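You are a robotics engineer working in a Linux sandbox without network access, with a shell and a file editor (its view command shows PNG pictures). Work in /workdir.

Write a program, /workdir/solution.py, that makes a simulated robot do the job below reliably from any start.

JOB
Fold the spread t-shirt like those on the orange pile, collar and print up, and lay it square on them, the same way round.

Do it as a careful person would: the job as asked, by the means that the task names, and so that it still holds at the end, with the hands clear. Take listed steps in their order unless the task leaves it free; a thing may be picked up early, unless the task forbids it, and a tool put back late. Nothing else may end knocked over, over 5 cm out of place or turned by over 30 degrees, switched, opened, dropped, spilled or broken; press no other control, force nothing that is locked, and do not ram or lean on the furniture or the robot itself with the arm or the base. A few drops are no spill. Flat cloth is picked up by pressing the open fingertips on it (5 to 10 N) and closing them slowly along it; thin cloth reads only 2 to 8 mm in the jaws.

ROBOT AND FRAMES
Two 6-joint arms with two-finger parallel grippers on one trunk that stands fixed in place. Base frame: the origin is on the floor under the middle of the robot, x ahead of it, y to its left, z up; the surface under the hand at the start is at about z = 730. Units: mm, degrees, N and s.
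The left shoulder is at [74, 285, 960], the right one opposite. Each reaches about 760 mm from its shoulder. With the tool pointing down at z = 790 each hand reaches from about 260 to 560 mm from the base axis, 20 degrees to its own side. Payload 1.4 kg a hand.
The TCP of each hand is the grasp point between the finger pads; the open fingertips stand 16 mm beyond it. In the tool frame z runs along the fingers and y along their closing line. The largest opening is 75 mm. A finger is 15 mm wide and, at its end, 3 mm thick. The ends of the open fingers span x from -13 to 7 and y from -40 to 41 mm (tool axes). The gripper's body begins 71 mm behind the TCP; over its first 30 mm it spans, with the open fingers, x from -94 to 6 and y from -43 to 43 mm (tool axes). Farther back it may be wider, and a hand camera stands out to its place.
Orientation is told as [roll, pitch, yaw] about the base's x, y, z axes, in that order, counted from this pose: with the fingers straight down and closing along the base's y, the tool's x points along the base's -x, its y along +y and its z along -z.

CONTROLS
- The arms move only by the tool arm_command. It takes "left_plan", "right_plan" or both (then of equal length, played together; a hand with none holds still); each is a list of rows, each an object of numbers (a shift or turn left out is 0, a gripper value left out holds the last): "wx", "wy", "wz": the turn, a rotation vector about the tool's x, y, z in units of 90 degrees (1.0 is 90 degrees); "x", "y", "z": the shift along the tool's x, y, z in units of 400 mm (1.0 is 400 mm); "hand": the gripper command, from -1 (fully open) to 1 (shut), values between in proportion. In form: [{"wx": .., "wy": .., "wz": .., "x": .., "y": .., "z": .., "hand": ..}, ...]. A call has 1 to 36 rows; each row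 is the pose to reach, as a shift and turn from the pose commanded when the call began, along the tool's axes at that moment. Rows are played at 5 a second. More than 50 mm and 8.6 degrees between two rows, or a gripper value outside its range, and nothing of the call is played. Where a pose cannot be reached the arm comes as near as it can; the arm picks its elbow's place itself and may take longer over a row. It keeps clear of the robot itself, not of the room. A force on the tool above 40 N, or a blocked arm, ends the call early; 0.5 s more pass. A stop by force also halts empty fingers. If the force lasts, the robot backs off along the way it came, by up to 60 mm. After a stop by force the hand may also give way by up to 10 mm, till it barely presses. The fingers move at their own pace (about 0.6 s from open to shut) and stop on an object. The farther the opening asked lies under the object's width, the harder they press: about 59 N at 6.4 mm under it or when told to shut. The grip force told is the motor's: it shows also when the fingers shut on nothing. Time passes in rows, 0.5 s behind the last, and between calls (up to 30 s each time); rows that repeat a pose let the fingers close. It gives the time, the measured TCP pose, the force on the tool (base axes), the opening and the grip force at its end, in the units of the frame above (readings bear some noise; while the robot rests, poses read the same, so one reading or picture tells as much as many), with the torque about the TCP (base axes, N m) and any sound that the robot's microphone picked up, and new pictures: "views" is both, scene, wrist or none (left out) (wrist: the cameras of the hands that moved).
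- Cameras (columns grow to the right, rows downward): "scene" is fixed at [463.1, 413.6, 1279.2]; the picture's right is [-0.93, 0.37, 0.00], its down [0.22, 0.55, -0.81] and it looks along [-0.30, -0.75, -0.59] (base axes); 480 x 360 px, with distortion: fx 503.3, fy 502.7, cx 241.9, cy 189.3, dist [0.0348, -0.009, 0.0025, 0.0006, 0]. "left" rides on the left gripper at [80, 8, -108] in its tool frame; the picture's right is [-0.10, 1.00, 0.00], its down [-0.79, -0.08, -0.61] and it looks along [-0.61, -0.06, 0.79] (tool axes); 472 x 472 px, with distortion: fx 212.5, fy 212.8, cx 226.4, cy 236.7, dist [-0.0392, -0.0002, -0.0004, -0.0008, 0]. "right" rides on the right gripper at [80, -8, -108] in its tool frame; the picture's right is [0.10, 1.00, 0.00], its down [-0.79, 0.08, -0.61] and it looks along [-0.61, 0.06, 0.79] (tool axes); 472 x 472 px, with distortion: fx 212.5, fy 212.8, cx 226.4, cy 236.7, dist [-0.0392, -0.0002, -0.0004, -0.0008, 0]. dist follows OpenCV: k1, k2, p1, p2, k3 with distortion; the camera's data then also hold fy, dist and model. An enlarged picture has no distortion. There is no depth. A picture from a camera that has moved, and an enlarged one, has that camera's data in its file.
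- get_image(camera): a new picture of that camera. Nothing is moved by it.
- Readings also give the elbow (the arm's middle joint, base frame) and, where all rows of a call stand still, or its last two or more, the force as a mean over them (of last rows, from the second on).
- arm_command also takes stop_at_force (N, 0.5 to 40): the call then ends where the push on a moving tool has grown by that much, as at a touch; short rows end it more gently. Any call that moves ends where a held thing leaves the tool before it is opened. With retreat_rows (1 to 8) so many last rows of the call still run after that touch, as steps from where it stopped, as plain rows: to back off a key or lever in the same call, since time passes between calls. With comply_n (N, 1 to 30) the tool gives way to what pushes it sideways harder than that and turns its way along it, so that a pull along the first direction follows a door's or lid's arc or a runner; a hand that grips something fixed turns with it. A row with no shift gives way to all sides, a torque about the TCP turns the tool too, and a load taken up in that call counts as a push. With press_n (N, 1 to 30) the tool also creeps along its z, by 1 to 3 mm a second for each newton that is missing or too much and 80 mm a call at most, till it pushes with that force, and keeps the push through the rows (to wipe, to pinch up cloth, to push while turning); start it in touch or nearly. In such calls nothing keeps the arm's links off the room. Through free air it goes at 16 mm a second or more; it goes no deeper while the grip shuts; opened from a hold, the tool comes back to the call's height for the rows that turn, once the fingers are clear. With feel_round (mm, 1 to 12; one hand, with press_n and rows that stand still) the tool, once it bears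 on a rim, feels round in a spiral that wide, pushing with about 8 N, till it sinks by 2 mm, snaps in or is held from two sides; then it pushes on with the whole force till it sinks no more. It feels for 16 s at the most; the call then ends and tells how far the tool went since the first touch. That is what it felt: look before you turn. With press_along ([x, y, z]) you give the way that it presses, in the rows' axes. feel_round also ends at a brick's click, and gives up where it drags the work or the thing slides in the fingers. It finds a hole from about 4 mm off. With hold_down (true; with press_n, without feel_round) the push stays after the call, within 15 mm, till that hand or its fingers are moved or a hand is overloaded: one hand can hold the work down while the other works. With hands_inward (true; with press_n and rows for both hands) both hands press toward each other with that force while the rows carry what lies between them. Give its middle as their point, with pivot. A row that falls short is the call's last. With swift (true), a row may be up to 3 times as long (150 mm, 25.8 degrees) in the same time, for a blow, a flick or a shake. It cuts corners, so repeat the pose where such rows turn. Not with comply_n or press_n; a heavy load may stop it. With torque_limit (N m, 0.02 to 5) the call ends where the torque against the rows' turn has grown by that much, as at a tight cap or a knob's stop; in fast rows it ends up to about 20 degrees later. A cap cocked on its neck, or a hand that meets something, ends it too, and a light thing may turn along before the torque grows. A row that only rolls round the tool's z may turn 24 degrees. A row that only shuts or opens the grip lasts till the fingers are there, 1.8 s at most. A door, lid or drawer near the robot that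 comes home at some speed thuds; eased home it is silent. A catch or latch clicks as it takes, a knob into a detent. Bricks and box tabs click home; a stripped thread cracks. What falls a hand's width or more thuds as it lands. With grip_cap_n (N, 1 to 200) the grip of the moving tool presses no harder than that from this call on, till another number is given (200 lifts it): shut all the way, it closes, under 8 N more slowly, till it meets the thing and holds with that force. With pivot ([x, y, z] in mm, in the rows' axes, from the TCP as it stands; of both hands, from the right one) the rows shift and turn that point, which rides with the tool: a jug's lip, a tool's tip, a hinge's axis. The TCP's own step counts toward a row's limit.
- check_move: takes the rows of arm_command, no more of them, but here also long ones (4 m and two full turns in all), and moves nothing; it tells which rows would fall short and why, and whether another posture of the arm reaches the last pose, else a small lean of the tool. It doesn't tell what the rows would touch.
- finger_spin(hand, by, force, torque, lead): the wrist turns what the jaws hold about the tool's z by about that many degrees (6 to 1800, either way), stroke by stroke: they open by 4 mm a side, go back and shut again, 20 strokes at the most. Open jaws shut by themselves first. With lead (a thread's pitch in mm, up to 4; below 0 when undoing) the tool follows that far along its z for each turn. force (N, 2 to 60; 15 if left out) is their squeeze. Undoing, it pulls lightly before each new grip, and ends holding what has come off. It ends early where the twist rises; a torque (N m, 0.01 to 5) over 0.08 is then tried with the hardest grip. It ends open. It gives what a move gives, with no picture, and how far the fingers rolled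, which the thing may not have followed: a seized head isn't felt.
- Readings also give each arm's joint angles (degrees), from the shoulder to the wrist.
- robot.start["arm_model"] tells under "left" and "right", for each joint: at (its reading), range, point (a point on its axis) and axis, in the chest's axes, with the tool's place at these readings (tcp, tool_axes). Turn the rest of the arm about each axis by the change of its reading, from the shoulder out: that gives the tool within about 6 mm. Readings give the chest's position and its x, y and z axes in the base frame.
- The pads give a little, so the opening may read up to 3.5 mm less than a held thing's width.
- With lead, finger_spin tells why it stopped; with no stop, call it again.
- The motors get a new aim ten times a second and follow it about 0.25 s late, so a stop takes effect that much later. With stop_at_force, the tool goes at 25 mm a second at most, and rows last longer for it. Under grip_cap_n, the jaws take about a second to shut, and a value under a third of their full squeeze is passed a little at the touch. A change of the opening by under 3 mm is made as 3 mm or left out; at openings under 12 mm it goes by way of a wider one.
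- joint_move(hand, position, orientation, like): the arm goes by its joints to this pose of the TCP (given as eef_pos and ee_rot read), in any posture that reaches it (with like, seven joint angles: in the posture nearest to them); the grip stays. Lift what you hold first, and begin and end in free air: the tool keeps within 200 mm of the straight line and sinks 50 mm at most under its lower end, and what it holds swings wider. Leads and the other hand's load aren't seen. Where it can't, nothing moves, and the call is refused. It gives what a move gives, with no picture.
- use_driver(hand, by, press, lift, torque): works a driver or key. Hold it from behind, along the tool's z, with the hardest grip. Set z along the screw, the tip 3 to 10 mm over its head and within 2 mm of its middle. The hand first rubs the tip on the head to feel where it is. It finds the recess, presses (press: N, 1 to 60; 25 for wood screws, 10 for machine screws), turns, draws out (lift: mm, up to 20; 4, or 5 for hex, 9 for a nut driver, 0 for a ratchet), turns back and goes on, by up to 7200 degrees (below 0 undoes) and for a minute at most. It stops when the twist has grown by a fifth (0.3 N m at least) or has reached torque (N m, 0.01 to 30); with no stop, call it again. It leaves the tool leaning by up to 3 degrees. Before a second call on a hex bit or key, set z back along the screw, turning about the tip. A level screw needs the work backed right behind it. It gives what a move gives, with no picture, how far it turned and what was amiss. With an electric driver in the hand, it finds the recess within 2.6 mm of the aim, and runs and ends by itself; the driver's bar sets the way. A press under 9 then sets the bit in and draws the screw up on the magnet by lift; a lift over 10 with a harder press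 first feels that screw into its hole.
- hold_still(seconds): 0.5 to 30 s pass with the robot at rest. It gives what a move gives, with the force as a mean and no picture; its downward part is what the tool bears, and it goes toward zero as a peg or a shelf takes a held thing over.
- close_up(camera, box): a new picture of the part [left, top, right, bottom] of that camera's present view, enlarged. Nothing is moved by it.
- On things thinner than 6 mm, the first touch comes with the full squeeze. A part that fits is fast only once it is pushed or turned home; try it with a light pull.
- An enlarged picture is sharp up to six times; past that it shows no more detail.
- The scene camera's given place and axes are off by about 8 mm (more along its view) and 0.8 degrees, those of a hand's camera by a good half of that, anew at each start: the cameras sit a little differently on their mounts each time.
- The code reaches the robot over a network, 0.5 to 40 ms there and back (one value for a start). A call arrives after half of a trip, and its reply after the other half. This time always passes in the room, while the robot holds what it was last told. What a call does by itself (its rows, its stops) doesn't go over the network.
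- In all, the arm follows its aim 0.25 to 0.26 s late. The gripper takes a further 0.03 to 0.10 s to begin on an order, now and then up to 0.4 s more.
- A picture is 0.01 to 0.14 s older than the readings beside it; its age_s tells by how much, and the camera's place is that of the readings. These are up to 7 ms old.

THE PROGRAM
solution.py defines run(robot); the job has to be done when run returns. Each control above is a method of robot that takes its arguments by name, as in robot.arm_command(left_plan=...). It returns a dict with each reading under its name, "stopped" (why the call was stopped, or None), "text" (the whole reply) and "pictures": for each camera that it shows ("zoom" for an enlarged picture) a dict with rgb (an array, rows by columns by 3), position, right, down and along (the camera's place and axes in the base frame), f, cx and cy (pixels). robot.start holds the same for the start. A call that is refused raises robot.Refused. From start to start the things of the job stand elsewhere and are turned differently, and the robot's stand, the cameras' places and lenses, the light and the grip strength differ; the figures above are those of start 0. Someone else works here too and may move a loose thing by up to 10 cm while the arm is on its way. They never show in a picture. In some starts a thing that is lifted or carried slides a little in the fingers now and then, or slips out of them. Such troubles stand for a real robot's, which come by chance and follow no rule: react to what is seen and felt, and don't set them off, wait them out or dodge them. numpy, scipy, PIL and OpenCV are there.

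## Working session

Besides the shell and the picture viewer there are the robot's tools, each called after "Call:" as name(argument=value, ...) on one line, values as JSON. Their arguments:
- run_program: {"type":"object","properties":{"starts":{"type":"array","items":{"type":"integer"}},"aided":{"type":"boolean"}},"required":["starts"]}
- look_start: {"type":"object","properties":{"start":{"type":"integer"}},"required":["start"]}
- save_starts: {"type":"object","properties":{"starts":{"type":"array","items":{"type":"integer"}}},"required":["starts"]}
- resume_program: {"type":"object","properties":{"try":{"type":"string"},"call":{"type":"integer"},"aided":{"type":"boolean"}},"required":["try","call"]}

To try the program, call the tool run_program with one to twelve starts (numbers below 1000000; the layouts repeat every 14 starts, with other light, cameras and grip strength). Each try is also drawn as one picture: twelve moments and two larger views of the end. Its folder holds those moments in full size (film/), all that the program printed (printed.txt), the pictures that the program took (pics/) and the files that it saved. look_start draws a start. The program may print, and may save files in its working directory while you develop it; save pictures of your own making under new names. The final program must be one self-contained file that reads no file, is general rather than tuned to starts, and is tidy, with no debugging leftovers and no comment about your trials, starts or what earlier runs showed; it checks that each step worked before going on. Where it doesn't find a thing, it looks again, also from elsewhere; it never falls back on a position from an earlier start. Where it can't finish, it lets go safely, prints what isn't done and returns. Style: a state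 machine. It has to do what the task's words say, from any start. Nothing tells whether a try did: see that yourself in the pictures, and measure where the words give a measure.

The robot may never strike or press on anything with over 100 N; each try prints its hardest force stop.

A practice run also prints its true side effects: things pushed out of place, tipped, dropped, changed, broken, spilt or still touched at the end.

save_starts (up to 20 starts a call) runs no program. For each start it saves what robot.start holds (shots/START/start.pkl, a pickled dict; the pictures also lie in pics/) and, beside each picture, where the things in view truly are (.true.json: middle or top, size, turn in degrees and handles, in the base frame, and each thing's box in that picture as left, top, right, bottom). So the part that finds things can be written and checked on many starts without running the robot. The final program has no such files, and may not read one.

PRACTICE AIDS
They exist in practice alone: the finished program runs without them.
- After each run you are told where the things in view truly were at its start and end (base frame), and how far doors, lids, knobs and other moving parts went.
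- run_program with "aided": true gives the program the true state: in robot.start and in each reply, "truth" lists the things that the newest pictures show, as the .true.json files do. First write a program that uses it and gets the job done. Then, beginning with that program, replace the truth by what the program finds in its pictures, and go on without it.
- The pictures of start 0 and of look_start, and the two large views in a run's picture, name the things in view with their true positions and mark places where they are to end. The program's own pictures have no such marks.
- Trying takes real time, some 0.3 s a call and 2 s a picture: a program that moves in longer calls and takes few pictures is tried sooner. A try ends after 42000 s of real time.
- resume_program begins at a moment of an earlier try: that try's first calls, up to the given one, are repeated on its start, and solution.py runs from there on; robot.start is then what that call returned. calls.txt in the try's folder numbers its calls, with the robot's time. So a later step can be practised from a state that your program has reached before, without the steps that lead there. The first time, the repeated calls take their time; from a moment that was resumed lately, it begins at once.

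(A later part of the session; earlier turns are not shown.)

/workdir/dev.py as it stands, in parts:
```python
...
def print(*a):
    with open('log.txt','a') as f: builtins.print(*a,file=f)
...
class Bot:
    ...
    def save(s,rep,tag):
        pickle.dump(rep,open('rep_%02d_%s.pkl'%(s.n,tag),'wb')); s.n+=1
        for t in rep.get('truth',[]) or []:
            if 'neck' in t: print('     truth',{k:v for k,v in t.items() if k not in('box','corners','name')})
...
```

View /workdir/runs/048_start136/film.png

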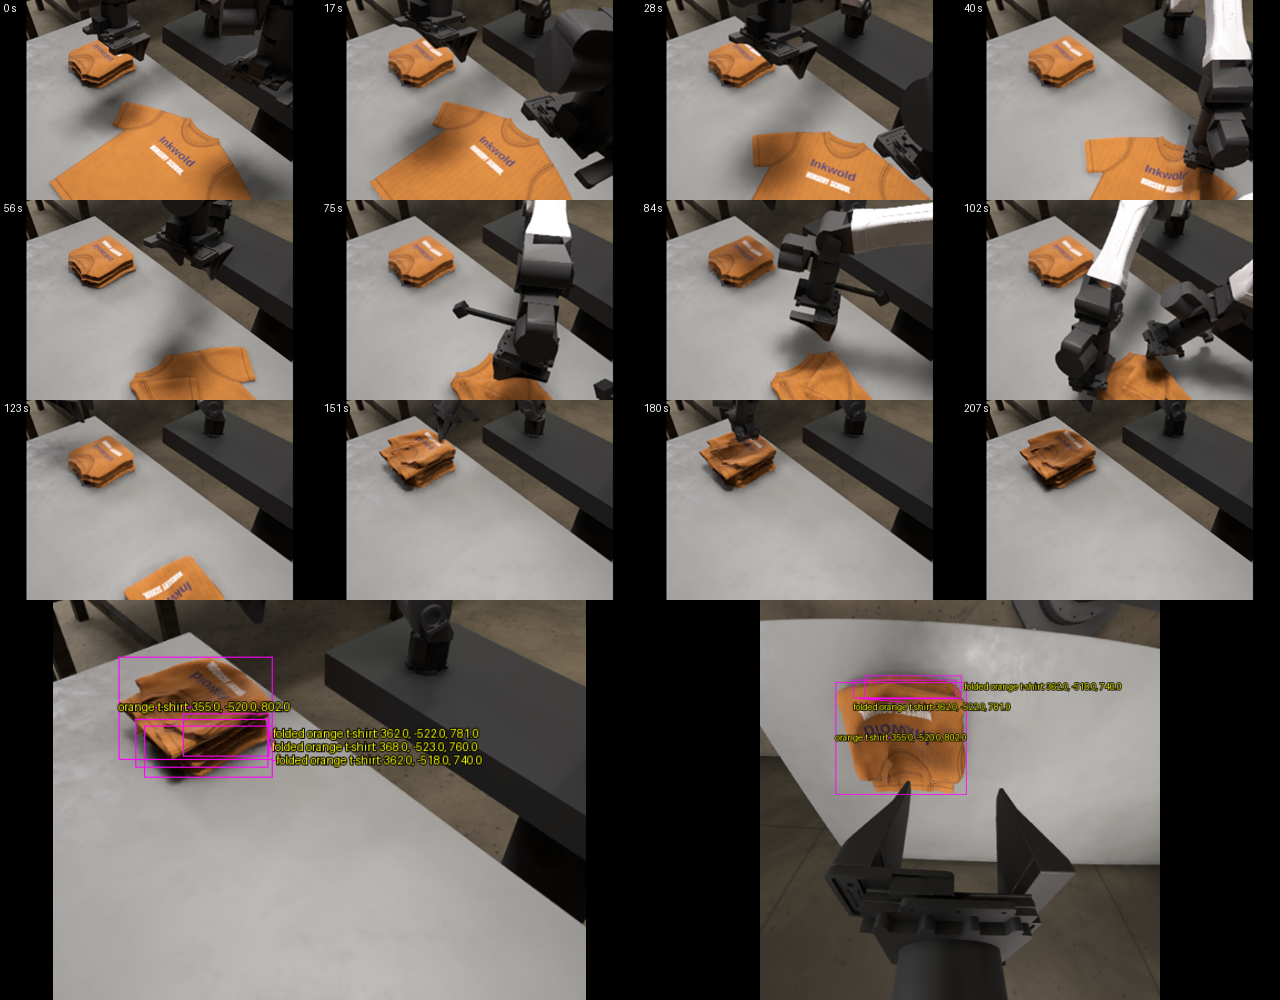

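```bash
cd /workdir; cat runs/048_start136/printed.txt; python -c "
from PIL import Image
print(Image.open('runs/048_start136/film.png').size)"; cat solution.py | sed -n 1,140p
```

```text
Done: the shirt lies on the pile, its size off by 20 mm and its edges by up to 16 mm
(1280, 1000)
"""Fold a spread t-shirt and lay it on the pile of folded ones.

The shirt lies print up.  The steps, each checked in the hand cameras' pictures:

  survey   find the shirt and the pile; calibrate both arms on the shirt's outline
  shift    slide the shirt under a fingertip until both hands can reach one fold line
  flip     lift it by that line and lay it down crosswise, print down, that side folded in
  side     fold the other side in
  halve    fold the shoulders over onto the hem, so that the print is up again
  carry    take it by that fold and bring it round to the pile's collar end
  lay      draw it onto the pile and let go
  smooth   stroke it flat
  inspect  compare it with the pile

A step that goes wrong leads to recover, which lets go, looks again and goes on from the form
that the shirt is in; if that does not help, give_up lets go and tells what is left to do.

Units are mm and degrees.  On the shirt, u runs from the collar to the hem and v across.
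"""
from collections import namedtuple

import cv2
import numpy as np
from scipy.spatial.transform import Rotation

SIDES = ("left", "right")
UP = np.array([0.0, 0.0, 1.0])
TABLE = 730.0
CLOTH = TABLE + 3.0

# Half of the garment's pattern as (u, v), from the back of the neck round to the hem.
PATTERN = np.array([(15, 0), (10.6, 32.6), (0, 50.2), (11, 61.3), (48.7, 151), (89.3, 224),
                    (103.7, 238), (184.7, 187), (165.8, 149), (400, 148)])
LENGTH, HALF_BODY = PATTERN[-1]


class Trouble(Exception):
    """A step cannot be carried out."""


# ---------------------------------------------------------------- geometry

def unit(v):
    return v / np.linalg.norm(v)


def cross(a, b):
    return np.array([a[1] * b[2] - a[2] * b[1], a[2] * b[0] - a[0] * b[2], a[0] * b[1] - a[1] * b[0]])


def wrap(degrees):
    return (degrees + 180.0) % 360.0 - 180.0


def heading(degrees):
    return np.array([np.cos(np.radians(degrees)), np.sin(np.radians(degrees))])


def bearing(v):
    return np.degrees(np.arctan2(v[1], v[0]))


def turn(vector):
    """Rotation matrix of a rotation vector in degrees."""
    return cv2.Rodrigues(np.radians(np.asarray(vector, float)))[0]


def turn_of(matrix):
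    return Rotation.from_matrix(matrix).as_rotvec(degrees=True)


def tool(yaw, tilt=0.0, roll=0.0):
    """Tool axes: fingers down, rolled about the finger's width, tilted about the closing line, yawed."""
    return turn([0, 0, yaw]) @ turn([0, -tilt, 0]) @ turn([roll, 0, 0]) @ np.diag([-1.0, 1.0, -1.0])


def at(xy, z):
    return np.array([xy[0], xy[1], z], float)


def place(pose, uv):
    """Base-frame xy of points given in the frame (x, y, direction of u)."""
    c, s = heading(pose[2])
    return np.asarray(uv, float) @ np.array([[c, s], [-s, c]]) + pose[:2]


def local(pose, xy):
    c, s = heading(pose[2])
    return (np.asarray(xy, float) - pose[:2]) @ np.array([[c, -s], [s, c]])


# ---------------------------------------------------------------- arms

JOINTS = [0, 1, 3, 4, 5, 6]
FINGERTIP = np.array([-3.0, 0.0, 16.0])
CAMERA = np.array([85.0, 0.0, -112.0])
SIGHT = unit(np.array([-0.2, 0.0, 1.0]))  # the middle of what a hand camera sees past the fingers
SHELF = np.array([(-500, -440, 0), (150, 440, 850)], float)  # the robot's own stand
FOOT_RADIUS, FOOT_TOP = 45.0, 960.0
FRICTION_LAG = np.array([0.3, 1.1, 0.8, 0.9, 0.75, 0.9])  # degrees by which each joint trails its command
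COMPLIANCE = np.array([0.65, 0.65, 0.65, 1.7, 3.0, 3.0])  # degrees by which each joint yields to 1 N m
HAND_BALLS = np.array([(0, 0, 0, 12), (-12, 0, -40, 25), (-45, 0, -85, 50), (-45, 45, -70, 38), (-45, -45, -70, 38),
                       (-44, 0, -125, 35), (10, 0, -124, 10), (45, 0, -118, 10), (*CAMERA, 24)], float)


class Arm:
    """One arm: closed-form kinematics, its calibration, and the pose it was last told."""

    def __init__(self, side, start):
        self.side = side
        model = start["arm_model"][side]
        chest, axes = np.array(start["chest position"]), np.array(start["chest axes"]).T
        points = np.array(model["point"])[JOINTS] @ axes.T + chest
        lines = np.array(model["axis"])[JOINTS] @ axes.T
        tcp, R = axes @ model["tcp"] + chest, axes @ np.array(model["tool_axes"]).T
        wrist = points[5] + lines[5] * ((points[4] - points[5]) @ lines[5])
        self.base = points[0]
        self.shoulder = np.linalg.norm((points[1] - points[0])[:2]), points[1][2]
        self.links = [np.linalg.norm(b - a) for a, b in zip(points[1:4], (points[2], points[3], wrist))]
        self.wrist = R.T @ (wrist - tcp)
        angles, _, own = self.posture(tcp, R)
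        sign = np.sign((own * lines).sum(1))
        ends = sign[:, None] * (np.array(model["range"])[JOINTS] - np.array(model["at"])[JOINTS, None])
        self.limits = np.sort(ends, axis=1) + angles[:, None]
        self.error = np.zeros(12)  # six joint offsets, then the camera mount's turn and shift
        self.lag = np.zeros(6)
        self.read(start)
        self.told = self.goal = self.reading

    def posture(self, p, R):
        """Joint angles, points and axes for a tool pose; out of reach, the arm is straight."""
        upper, fore, neck = self.links
        wrist, z = p + R @ self.wrist, R[:, 2]
        out = unit(at(wrist - self.base, 0))
        across = cross(UP, out)
        drop = unit(z - across * (z @ across))
        shoulder = at(self.base + out * self.shoulder[0], self.shoulder[1])
        end = wrist - neck * drop
        span = np.linalg.norm(end - shoulder)
        bend = np.arccos(np.clip((span ** 2 - upper ** 2 - fore ** 2) / (2 * upper * fore), -1, 1))
```

```bash
cd /workdir; cat > t46.py <<'EOF'
import sys, glob
from PIL import Image, ImageDraw
import numpy as np
run=sys.argv[1]; lo,hi=int(sys.argv[2]),int(sys.argv[3])
ds=sorted(glob.glob(f'runs/{run}_start*'), key=lambda d:int(d.split('start')[1]))[lo:hi]
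W=Image.new('RGB',(1500,500*((len(ds)+1)//2)*3//4))
def crop(im,box):
    a=np.asarray(im.crop(box).convert('RGB')).astype(int)
    m=(a[...,0]>200)&(a[...,2]>200)&(a[...,1]<90)
    ys,xs=np.nonzero(m)
    if len(xs)==0: return im.crop(box).resize((375,375))
    cx,cy=(xs.min()+xs.max())/2+box[0],(ys.min()+ys.max())/2+box[1]
    r=max(np.ptp(xs),np.ptp(ys))/2+12
    return im.crop((int(cx-r),int(cy-r),int(cx+r),int(cy+r))).resize((375,375),Image.LANCZOS)
for i,d in enumerate(ds):
    im=Image.open(d+'/film.png')
    x,y=(i%2)*750,(i//2)*375
    W.paste(crop(im,(0,600,640,1000)),(x,y)); W.paste(crop(im,(640,600,1280,1000)),(x+375,y))
    ImageDraw.Draw(W).text((x+4,y+4),d.split('/')[-1],fill='white')
W.save('tmp/a.png')
EOF
python t46.py 048 0 6; cp tmp/a.png tmp/a1.png; python t46.py 048 6 12; cp tmp/a.png tmp/a2.png
```

```text
(no output)
```

View /workdir/tmp/a1.png

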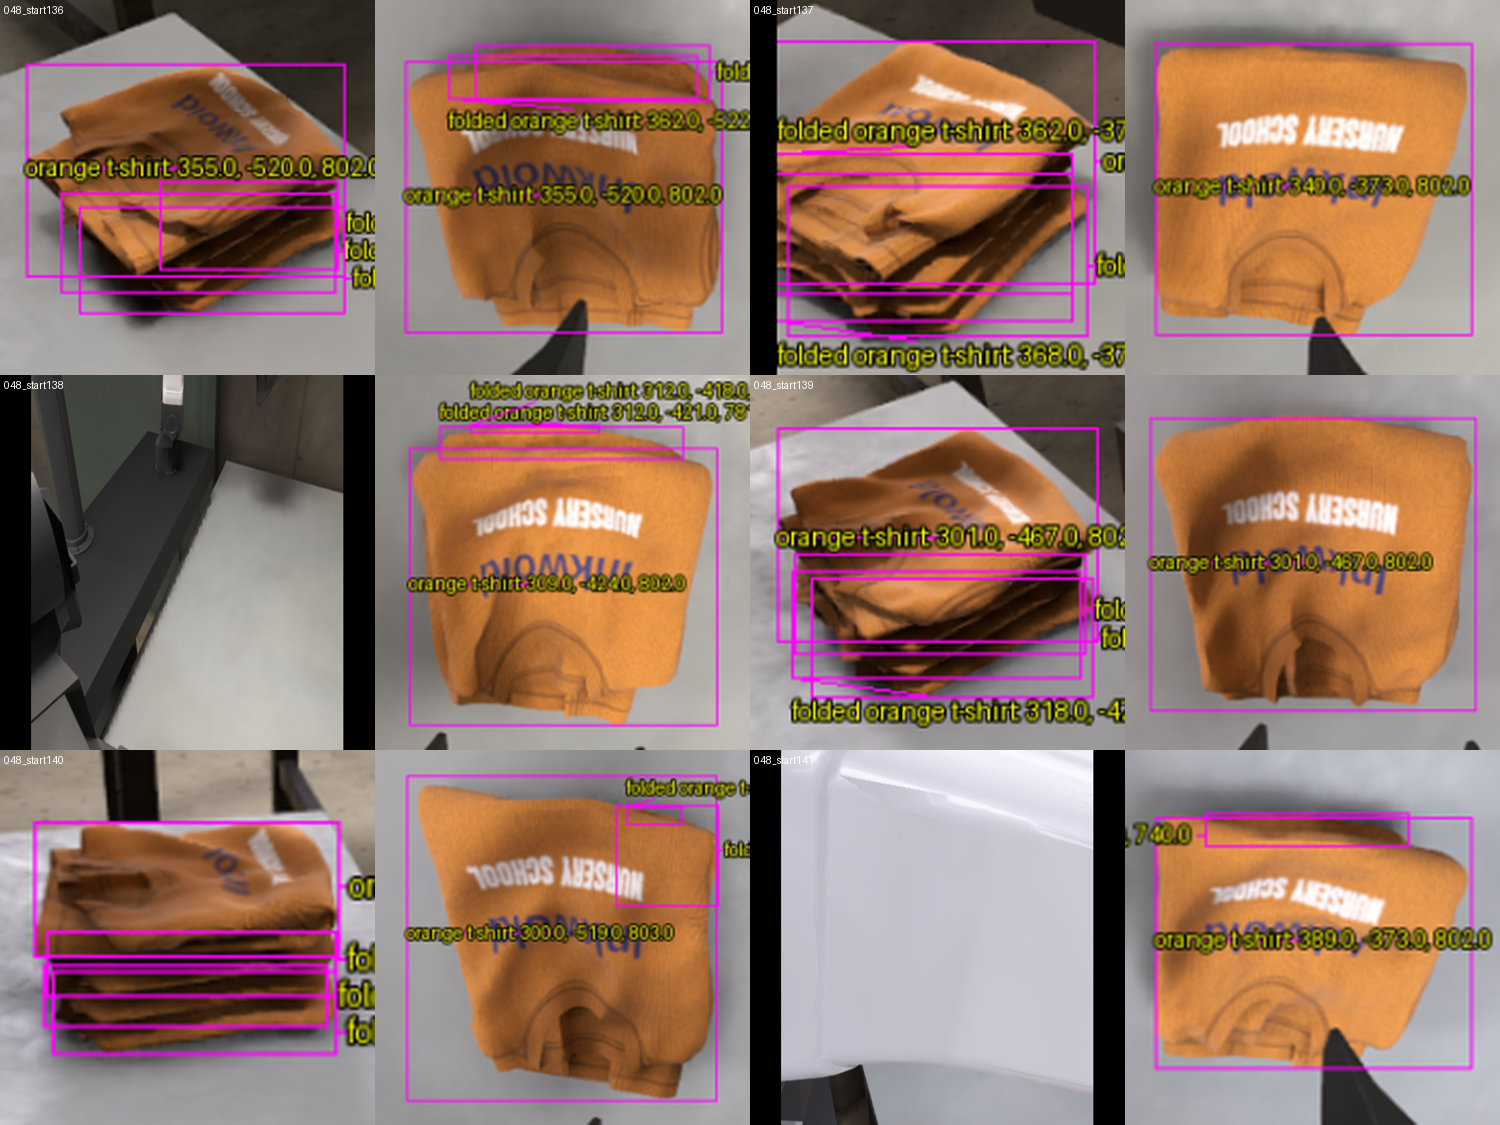

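View /workdir/tmp/a2.png

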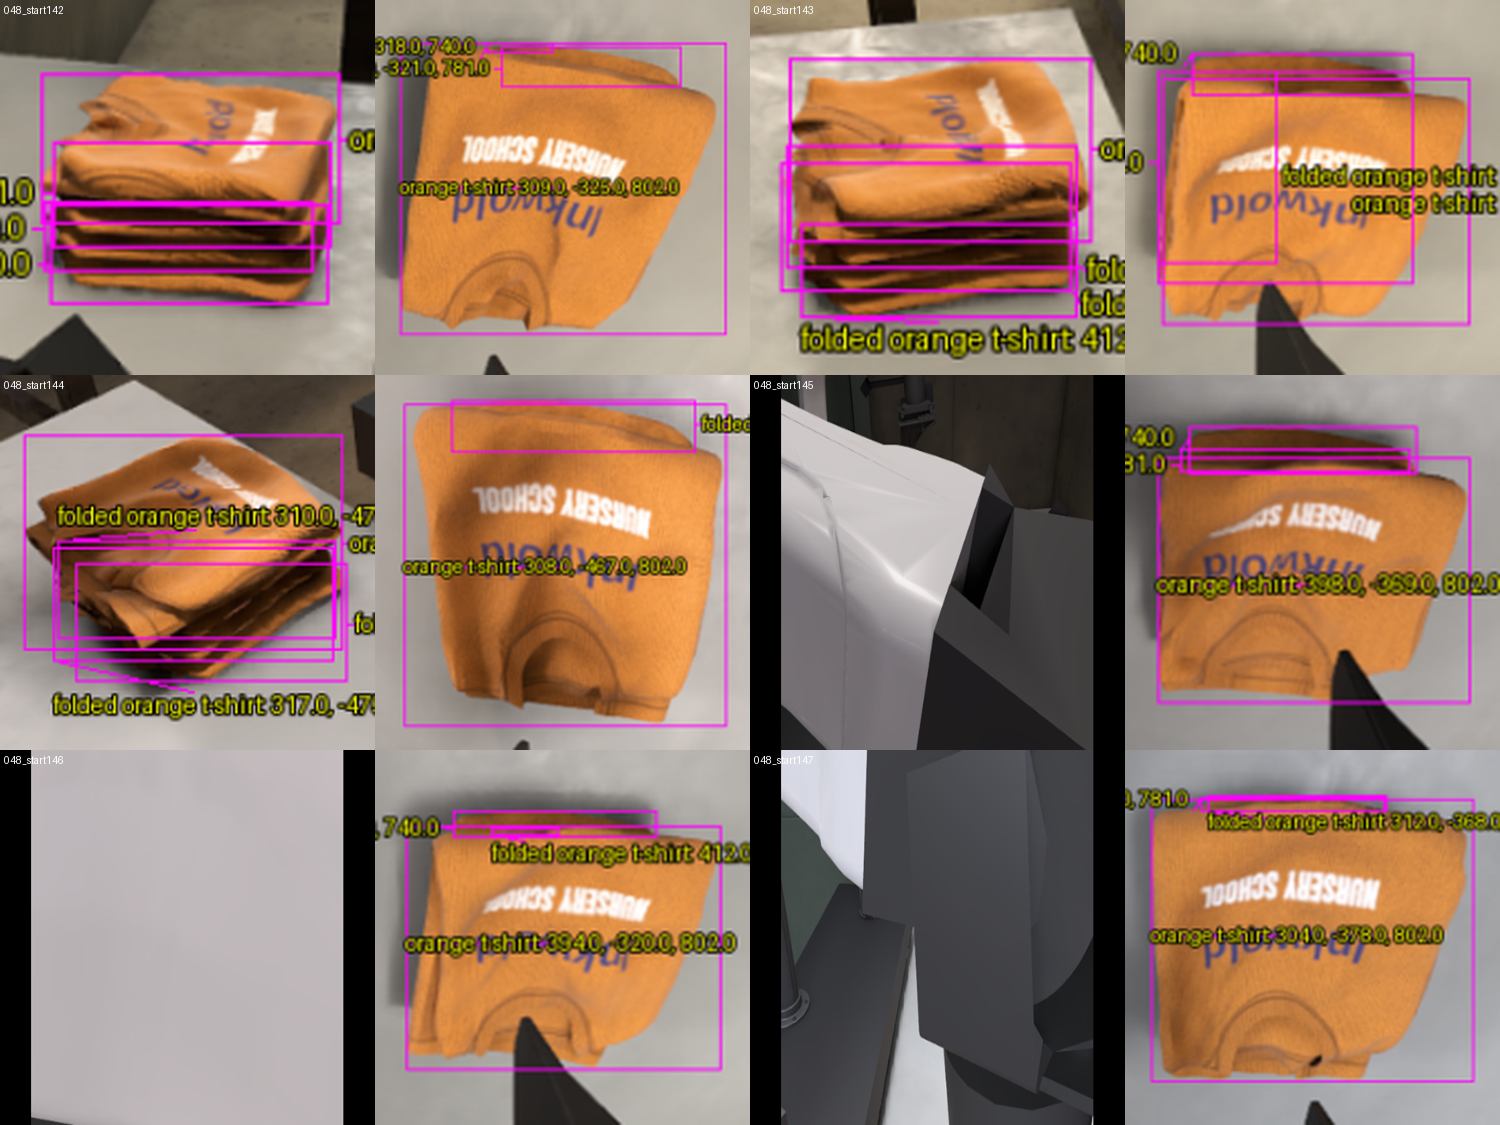

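```bash
cd /workdir; wc -l p*_*.py; sed -n 1,330p p5_job.py
```

```text
   90 p1_head.py
  166 p2_arm.py
  266 p3_vision.py
  111 p4_motion.py
  628 p5_job.py
 1261 total

# ---------------------------------------------------------------- the job

PILE_TOP = TABLE + 60
PILE_FORM = [187.0, 166.0, PILE_TOP - 4]
SQUARE = np.array([(-1, -1), (1, -1), (1, 1), (-1, 1)]) * 90.0
WIDTH, DEPTH, THICKNESS = 170.0, 182.0, 30.0  # of the folded shirt
FOLD = WIDTH / 2
TOLERANCE = 25.0
SURVEY_SPOTS = [(440, 30), (490, 110), (400, -50)]
PILE_SPOTS = [(360, -420), (460, -320), (330, -550)]
MOST_DRAGS, MOST_SETBACKS = 8, 5

# Sliding the spread shirt: the middle of its weight, its radius of gyration, and where a fingertip may drag it.
MIDDLE, GYRATION = np.array([185.0, 0.0]), 140.0
DRAG_SPOTS = [(50, 35), (60, 100), (100, 160), (125, 195), (170, 115), (235, 115), (300, 115), (365, 115), (365, 40)]
READY_ANGLE = 42.0

# Turning it over: the grips on the fold line, and the hands' way as (x, z) on either side of y = WORK_Y.
FLIP_GRIPS, FLIP_OPENING = {"left": (368.0, FOLD + 5), "right": (60.0, FOLD + 5)}, 50.0
WORK_Y = 105.0
HANG = (222.0, 1045.0)
LAY = [(245.0, 1022.0), (400.0, 895.0), (510.0, 785.0), (552.0, 748.0)]

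# A grip on an edge: its place, the edge's outward direction, the hand's yaw, how far in it bites,
# the angle by which the outer finger dips below the inner one, and how far friction holds the hand back.
Edge = namedtuple("Edge", "uv outward yaw bite dip lag", defaults=[0.0, 0.0])
# The point of the shirt that a hand holds, and how far off the expected place that hand saw the shirt.
Hold = namedtuple("Hold", "uv offset")
EDGE_OPENING = 48.0
RETRIES = (7.0, 13.0)  # how much deeper the fingers bite after a miss
SIDE_EDGES = {"left": Edge(np.array([370.0, HALF_BODY]), 90, 0, 27), "right": Edge(np.array([130.0, 221.4]), 58, -32, 30)}
SIDE_LOOP = {"left": 7.0, "right": 17.0}  # cloth taken up by the fold's round

# Halving: the grips on the shoulders, with v counted from the side fold.
SHOULDER_EDGES = {"left": Edge(np.array([20.0, -7.0]), 135, -135, 22, 3, 10), "right": Edge(np.array([20.0, 7.0]), 220, -50, 22)}
# Yaw, tilt and roll that keep the hands apart while they hold both shoulders.
WAITING = (-15, 42, -15)
RISING = {"left": (-25, 33, -10), "right": (30, 14, 22)}
ALOFT = {"left": (5, 15, -33), "right": (18, 24, 30)}
LANDING = {"left": (3, 20, -30), "right": (20, 28, 30)}
# The shoulders' way, as distance from the hem and height: the draw, on to the top of the arc, and down.
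DRAW, ARC_UP, ARC_DOWN, LANDED = (292, 110), [(185, 110), (140, 112)], [(95, 98), (60, 62)], (30, 20)
HEM_Y = 100.0  # the hem is drawn this far, into both hands' reach
LEAD = {"left": -5.0, "right": 5.0}  # each hand's pull along the strip in the draw
SPREAD = {"left": 6.0, "right": -16.0}  # each hand's pull across the strip, which keeps it taut

# Carrying: the bite on the fold, then the way as place, height, twist and roll of the hand.
BITE_ROLL, BITE_SLIDE, BITE_CLEARANCE = 40.0, 32.0, 4.0
# Places count from the pile's collar, heights from the table; the twist is a share of the whole turn.
CARRYING = [((-105, -160), 35, 0.1, 35), ((-125, -45), 50, 0.55, 18), ((-80, 7), 112, 0.95, -10), ((-20, 7), 140, 1, -15)]
# Places count from the pile's fold, heights from its top; the hand stays high until the shirt's end is over the edge.
LAYING = [((-146, 7), 92, -10), ((-84, 7), 85, 5), ((-50, 7), 55, 22), ((-32, 7), 28, 35), ((-20, 7), 18, 40)]
TRAIL = 4.0  # degrees by which the shirt trails the turning hand
HANGING = np.array([(-170, -110), (10, -110), (10, 110), (-170, 110)], float)  # what the carried shirt hides, from the grip

# Smoothing: where each stroke begins, counted from the fold, and its direction; none may catch in the neck opening.
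STROKES = [((-70, 10), 90), ((-70, -10), -90), ((-78, 55), 170), ((-78, -55), -170)]
STROKE_OPENING, STROKE_HEIGHT, STROKE_FORCE, STROKE_ROLL = 15.0, 6.0, 5.0, 8.0

# The form that each state works on, its nominal sizes, and the directions in which it may lie.
FORMS = {"shift": (spread_shape, [], range(-180, 180, 6)),
         "side": (flipped_shape, [FOLD] * 2, range(60, 121, 6)),
         "halve": (strip_shape, [FOLD] * 4, range(60, 121, 6)),
         "carry": (folded_shape, [DEPTH, WIDTH, CLOTH + 12], range(-204, -59, 6))}
LEFT_TO_DO = {**dict.fromkeys(("survey", "shift", "flip"), "the shirt is not folded"),
              **dict.fromkeys(("side", "halve"), "the shirt is only partly folded"),
              **dict.fromkeys(("carry", "lay"), "the folded shirt is not on the pile"),
              **dict.fromkeys(("smooth", "inspect"), "the shirt does not lie smooth and square on the pile")}


def attitude(yaw, skew, tilt, roll):
    return tool(yaw + skew, 0, roll) @ turn([0, -tilt, 0])


def dragged(pose, spots, moves, steps=8):
    """Middle and direction of the spread shirt after a fingertip has dragged each spot by each move."""
    finger, middle = np.array(spots, float), np.tile(place(pose, MIDDLE), (len(spots), 1))
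    angle, step = np.full(len(spots), pose[2]), moves / steps
    for _ in range(steps):
        arm = finger - middle
        spin = (arm[:, 0] * step[:, 1] - arm[:, 1] * step[:, 0]) / (GYRATION ** 2 + (arm ** 2).sum(1))
        c, s = np.cos(spin), np.sin(spin)
        finger = finger + step
        middle = finger - np.c_[c * arm[:, 0] - s * arm[:, 1], s * arm[:, 0] + c * arm[:, 1]]
        angle = angle + np.degrees(spin)
    return middle, angle


def find_folded(view, form):
    """The folded shirt of about this form that a view shows print up, or None; the print tells which end is which."""
    pose = search([view], *folded_shape(np.r_[0, 0, 0, form]), range(0, 360, 10), 6.0)[0]
    middle = place(pose, (form[0] / 2, 0))
    ink = view.ink(middle, form[2])
    if ink is None:
        return None
    angle = wrap(pose[2] + 90 * np.round(wrap(bearing(ink - middle) - pose[2]) / 90))
    return np.r_[middle - heading(angle) * form[0] / 2, angle, form]


def find_again(shape, guess, spread, views, swing=18):
    """Measure a known thing, searching for it if it is not where it was; also tells how well it matches."""
    if likeness(views, *shape(guess)) < 0.6:
        pose = search(views, *shape(np.r_[0, 0, 0, guess[3:]]), guess[2] + np.arange(-swing, swing + 1, 6))[0]
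        guess = np.r_[pose, guess[3:]]
    found = fit(shape, guess, spread, views, rough=20.0)[0]
    return found, likeness(views, *shape(found))


class Job:
    """The state machine: each state is a method that returns the name of the next."""

    def __init__(self, robot):
        self.hands = Hands(robot)
        self.arms = self.hands.arms
        self.first = self.hands.views(robot.start)
        self.shape, self.shirt = spread_shape, None
        self.pile = None
        self.drags, self.setbacks = 0, []

    def step(self, state):
        """Carry out one state; trouble leads to recover, and too much of it to give_up."""
        try:
            return getattr(self, state)()
        except (Trouble, self.hands.robot.Refused) as trouble:
            print(f"{state}: {trouble}")
            self.note("TROUBLE", trouble)
            self.setbacks.append(state)
            if state == "give_up":
                return None
            return "recover" if len(self.setbacks) < MOST_SETBACKS else "give_up"

    def note(self, *things):
        pass

    def note_look(self, *cameras):
        pass

    # ------------------------------------------------------------ seeing

    def look_at(self, sights):
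        """Pictures from each hand's (point, yaw, distance)."""
        poses = {side: self.arms[side].viewing(*sight) for side, sight in sights.items()}
        self.hands.go(poses, dict.fromkeys(poses, OPEN), rest=1)
        return self.hands.look(*poses)

    def overview(self, middle, distance=400.0):
        x, y = np.clip(middle, (380, -60), (500, 120))
        return self.look_at({"left": (at((x, y + 150), CLOTH), -10, distance),
                             "right": (at((x, y - 150), CLOTH), 10, distance)}) + self.hands.look("scene")

    @property
    def pile_middle(self):
        return place(self.pile, (self.pile[3] / 2, 0))

    def without_pile(self, views):
        for view in views:
            for z in (TABLE, PILE_TOP):
                view.ignore(self.pile_middle + SQUARE, z)
        return views

    def outline(self, shirt=None):
        return self.shape(self.shirt if shirt is None else shirt)

    def middle(self):
        polygon = self.outline()[0]
        return (polygon.min(0) + polygon.max(0)) / 2

    def locate(self, views, spread, swing=18):
        """Find the shirt in the form that it should have by now, and measure that form."""
        shirt, like = find_again(self.shape, self.shirt, spread, views, swing)
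        self.note("located", shirt, like, likeness(views, *self.outline()))
        if like < 0.6:
            raise Trouble("the shirt does not look as it should")
        self.shirt = shirt

    def track(self, view):
        """The shirt's pose as one hand's camera sees it from close by, leaving out what the other hand holds up."""
        form = self.shirt[3:]
        self.without_pile([view])
        holding = [arm for arm in self.arms.values() if arm.holds]
        for arm in holding:
            view.ignore(place(np.r_[arm.tip[:2], self.shirt[2]], SQUARE), CLOTH)
        pose = fit(lambda p: self.shape(np.r_[p, form]), self.shirt[:3], (7, 7, 1.5), [view])[0]
        like = likeness([view], *self.outline(np.r_[pose, form]), reach=280)
        self.note("tracked", view.arm.side, pose - self.shirt[:3], like)
        if like < 0.45 and not holding:
            raise Trouble("the shirt has been moved")
        return np.r_[pose, form]

    def pile_view(self, middle, second=False):
        return self.look_at({"right": (at(middle, PILE_TOP), *((-50, 270) if second else (0, 340)))})[0]

    def find_pile(self):
        """Measure the pile's top shirt, looking first where the pile was last seen."""
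        for spot in ([] if self.pile is None else [self.pile_middle]) + PILE_SPOTS:
            views = [self.pile_view(spot)]
            views[0].ignore(*self.outline())
            guess = find_folded(views[0], PILE_FORM)
            if guess is None:
                continue
            views.append(self.pile_view(place(guess, (guess[3] / 2, 0)), second=True))
            views[1].ignore(*self.outline())
            pile = fit(folded_shape, guess, [20, 20, 10, 10, 10, 2], views)[0]
            self.note("pile", pile, likeness(views, *folded_shape(pile)))
            if likeness(views, *folded_shape(pile)) > 0.75:
                self.pile = pile
                return
        raise Trouble("the pile is not to be seen")

    def follow_pile(self):
        """Look past the hanging shirt, and measure the pile anew if it has been moved meanwhile."""
        view = self.hands.look("right")[0]
        for z in (CLOTH, PILE_TOP):
            view.ignore(place(np.r_[self.arms["right"].tip[:2], self.pile[2]], HANGING), z)
        self.note("pile in place", likeness([view], *folded_shape(self.pile)))
        if likeness([view], *folded_shape(self.pile)) < 0.8:
            pile, like = find_again(folded_shape, self.pile, [40, 40, 10, 1, 1, 1], [view])
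            if like > 0.9:
                self.pile = pile

    def find_laid(self):
        """Measure the shirt that has been laid on the pile; it lies higher than those below, and so looks larger."""
        views = [self.pile_view(self.pile_middle), self.pile_view(self.pile_middle, second=True)]
        guess = find_folded(views[0], self.pile[3:] + (0, 0, THICKNESS))
        if guess is None:
            raise Trouble("no print shows on top of the pile")
        rise = fit(folded_shape, guess, [20, 20, 8, 1, 1, 40], views, rough=20.0)[0][5] - self.pile[5]
        laid = fit(folded_shape, guess, [20, 20, 8, 15, 15, 1], views, rough=20.0)[0]
        self.note("laid", laid - self.pile, rise, likeness(views, *folded_shape(laid)))
        if rise < THICKNESS / 2 or likeness(views, *folded_shape(laid)) < 0.7:
            raise Trouble("no folded shirt has come to lie on the pile")
        return laid

    def find_hem(self, hem):
        """The frame at the middle of the hem, as the left hand sees it while the shoulders hang over it."""
        def end(p):
            return place(p, [(-300, -p[3]), (0, -p[3]), (0, p[3]), (-300, p[3])]), CLOTH + 6

        view, half = self.hands.look("left")[0], self.shirt[[4, 6]].mean()
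        view.keep_edges(place(hem, [(-120, -half - 45), (50, -half - 45), (50, half + 45), (-120, half + 45)]), CLOTH)
        found, _, agree = fit(end, np.r_[hem, half], [15, 18, 4, 3], [view], rough=20.0)
        self.note("hem", found[:3], found[:3] - hem, agree, len(view.edge))
        return found[:3] if agree[0] > 0.7 else hem

    # ------------------------------------------------------------ handling

    def approach(self, side, pose):
        p, R = pose
        return [self.arms[side].holding(p + R @ FINGERTIP + UP * lift, R) for lift in (HOVER + 40, HOVER)]

    def hover(self, poses):
        """Bring the open hands over these poses; returns each one's picture."""
        if not all(poses.values()):
            raise Trouble("the shirt lies out of reach")
        self.hands.move({side: self.approach(side, pose) for side, pose in poses.items()}, dict.fromkeys(poses, OPEN), rest=1)
        return dict(zip(poses, self.hands.look(*poses)))

    def pinch(self, poses, opening, slides):
        """Press the fingertips on the cloth and close them along it, each hand sliding as told meanwhile.

        Returns where the fingertips' middle lay before.
        """
        self.hands.go({side: raised(pose, 48) for side, pose in poses.items()}, dict.fromkeys(poses, opening))
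        self.hands.press(poses, PINCH_FORCE)
        like = max(likeness([view], *self.outline(), reach=280) for view in self.without_pile(self.hands.look(*poses)))
        self.note("pressed", like)
        if like < 0.4:
            raise Trouble("the shirt has been moved")
        before = {side: self.arms[side].tip[:2] for side in poses}
        shares = np.linspace(0, 1, 6)[1:]
        self.hands.slide({side: np.outer(shares, at(slides[side], 0)) for side in poses},
                         dict.fromkeys(poses, opening * (1 - shares)))
        self.hands.grip(dict.fromkeys(poses, SHUT))
        self.note_look(*poses)
        return before

    def check_hold(self, sides, complaint="the cloth slipped from the fingers"):
        if not all(self.arms[side].holds for side in sides):
            raise Trouble(complaint)

    def sweep_in(self, edges):
        """Pinch the cloth at its edge: one finger bears on it, the other sweeps the edge in from the table."""
        def poses_at(points):
            return {side: self.arms[side].touching(at(points[side] + outward[side] * (EDGE_OPENING / 2 - edge.bite), CLOTH),
                                                   wrap(self.shirt[2] + edge.yaw),
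                                                   roll=edge.dip * np.sign(wrap(edge.yaw - edge.outward)))
                    for side, edge in edges.items()}

        outward = {side: heading(self.shirt[2] + edge.outward) for side, edge in edges.items()}
        points = {side: place(self.shirt, edge.uv) for side, edge in edges.items()}
        poses, offsets = poses_at(points), {}
        for side, view in self.hover(poses).items():
            point = place(self.track(view), edges[side].uv)
            offsets[side] = point - points[side]
            points[side] = point + outward[side] * (view.border(point, outward[side], CLOTH) or 0)
        poses = {side: pose or poses[side] for side, pose in poses_at(points).items()}
        middles = self.pinch(poses, EDGE_OPENING, {side: -outward[side] * (EDGE_OPENING / 2 + edge.lag) for side, edge in edges.items()})
        return {side: Hold(local(self.shirt, middles[side] - outward[side] * EDGE_OPENING / 2 - offsets[side]), offsets[side])
                for side in edges}

    def take_edges(self, edges, thickness):
        """Take these edges; a hand that has caught less than this thickness of cloth tries again, farther in."""
        holds = self.sweep_in(edges)
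        for more in RETRIES:
            again = {side: edge._replace(bite=edge.bite + more, lag=edge.lag + more) for side, edge in edges.items()
                     if self.arms[side].opening < thickness}
            if again:
                self.note("again", *again)
                self.hands.grip(dict.fromkeys(again, EDGE_OPENING))
                self.hands.go({side: raised(self.arms[side].goal, 40) for side in again}, step=25.0)
                holds.update(self.sweep_in(again))
        self.check_hold(edges, "the fingers did not catch the cloth")
        return holds

    def take_shoulders(self):
        """Take the strip by both shoulders: the left hand first, which then leans back to make room for the right."""
        def take(side, fold):
            edge = SHOULDER_EDGES[side]
            return self.take_edges({side: edge._replace(uv=edge.uv + (0, fold))}, 2.0)

        left = self.arms["left"]
        self.hands.go({"right": PARK["right"]})
        holds = take("left", self.shirt[5])
        self.hands.go({"left": left.holding(left.tip + UP * 14, attitude(self.shirt[2] - 90, *WAITING))})
        return {**holds, **take("right", -self.shirt[3])}

    def release(self, opening, sweep=(0, 0), lift=0.0):
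        """Let go with both hands, brush over what was pinched so that it falls flat, and rise."""
        self.check_hold(SIDES)
```

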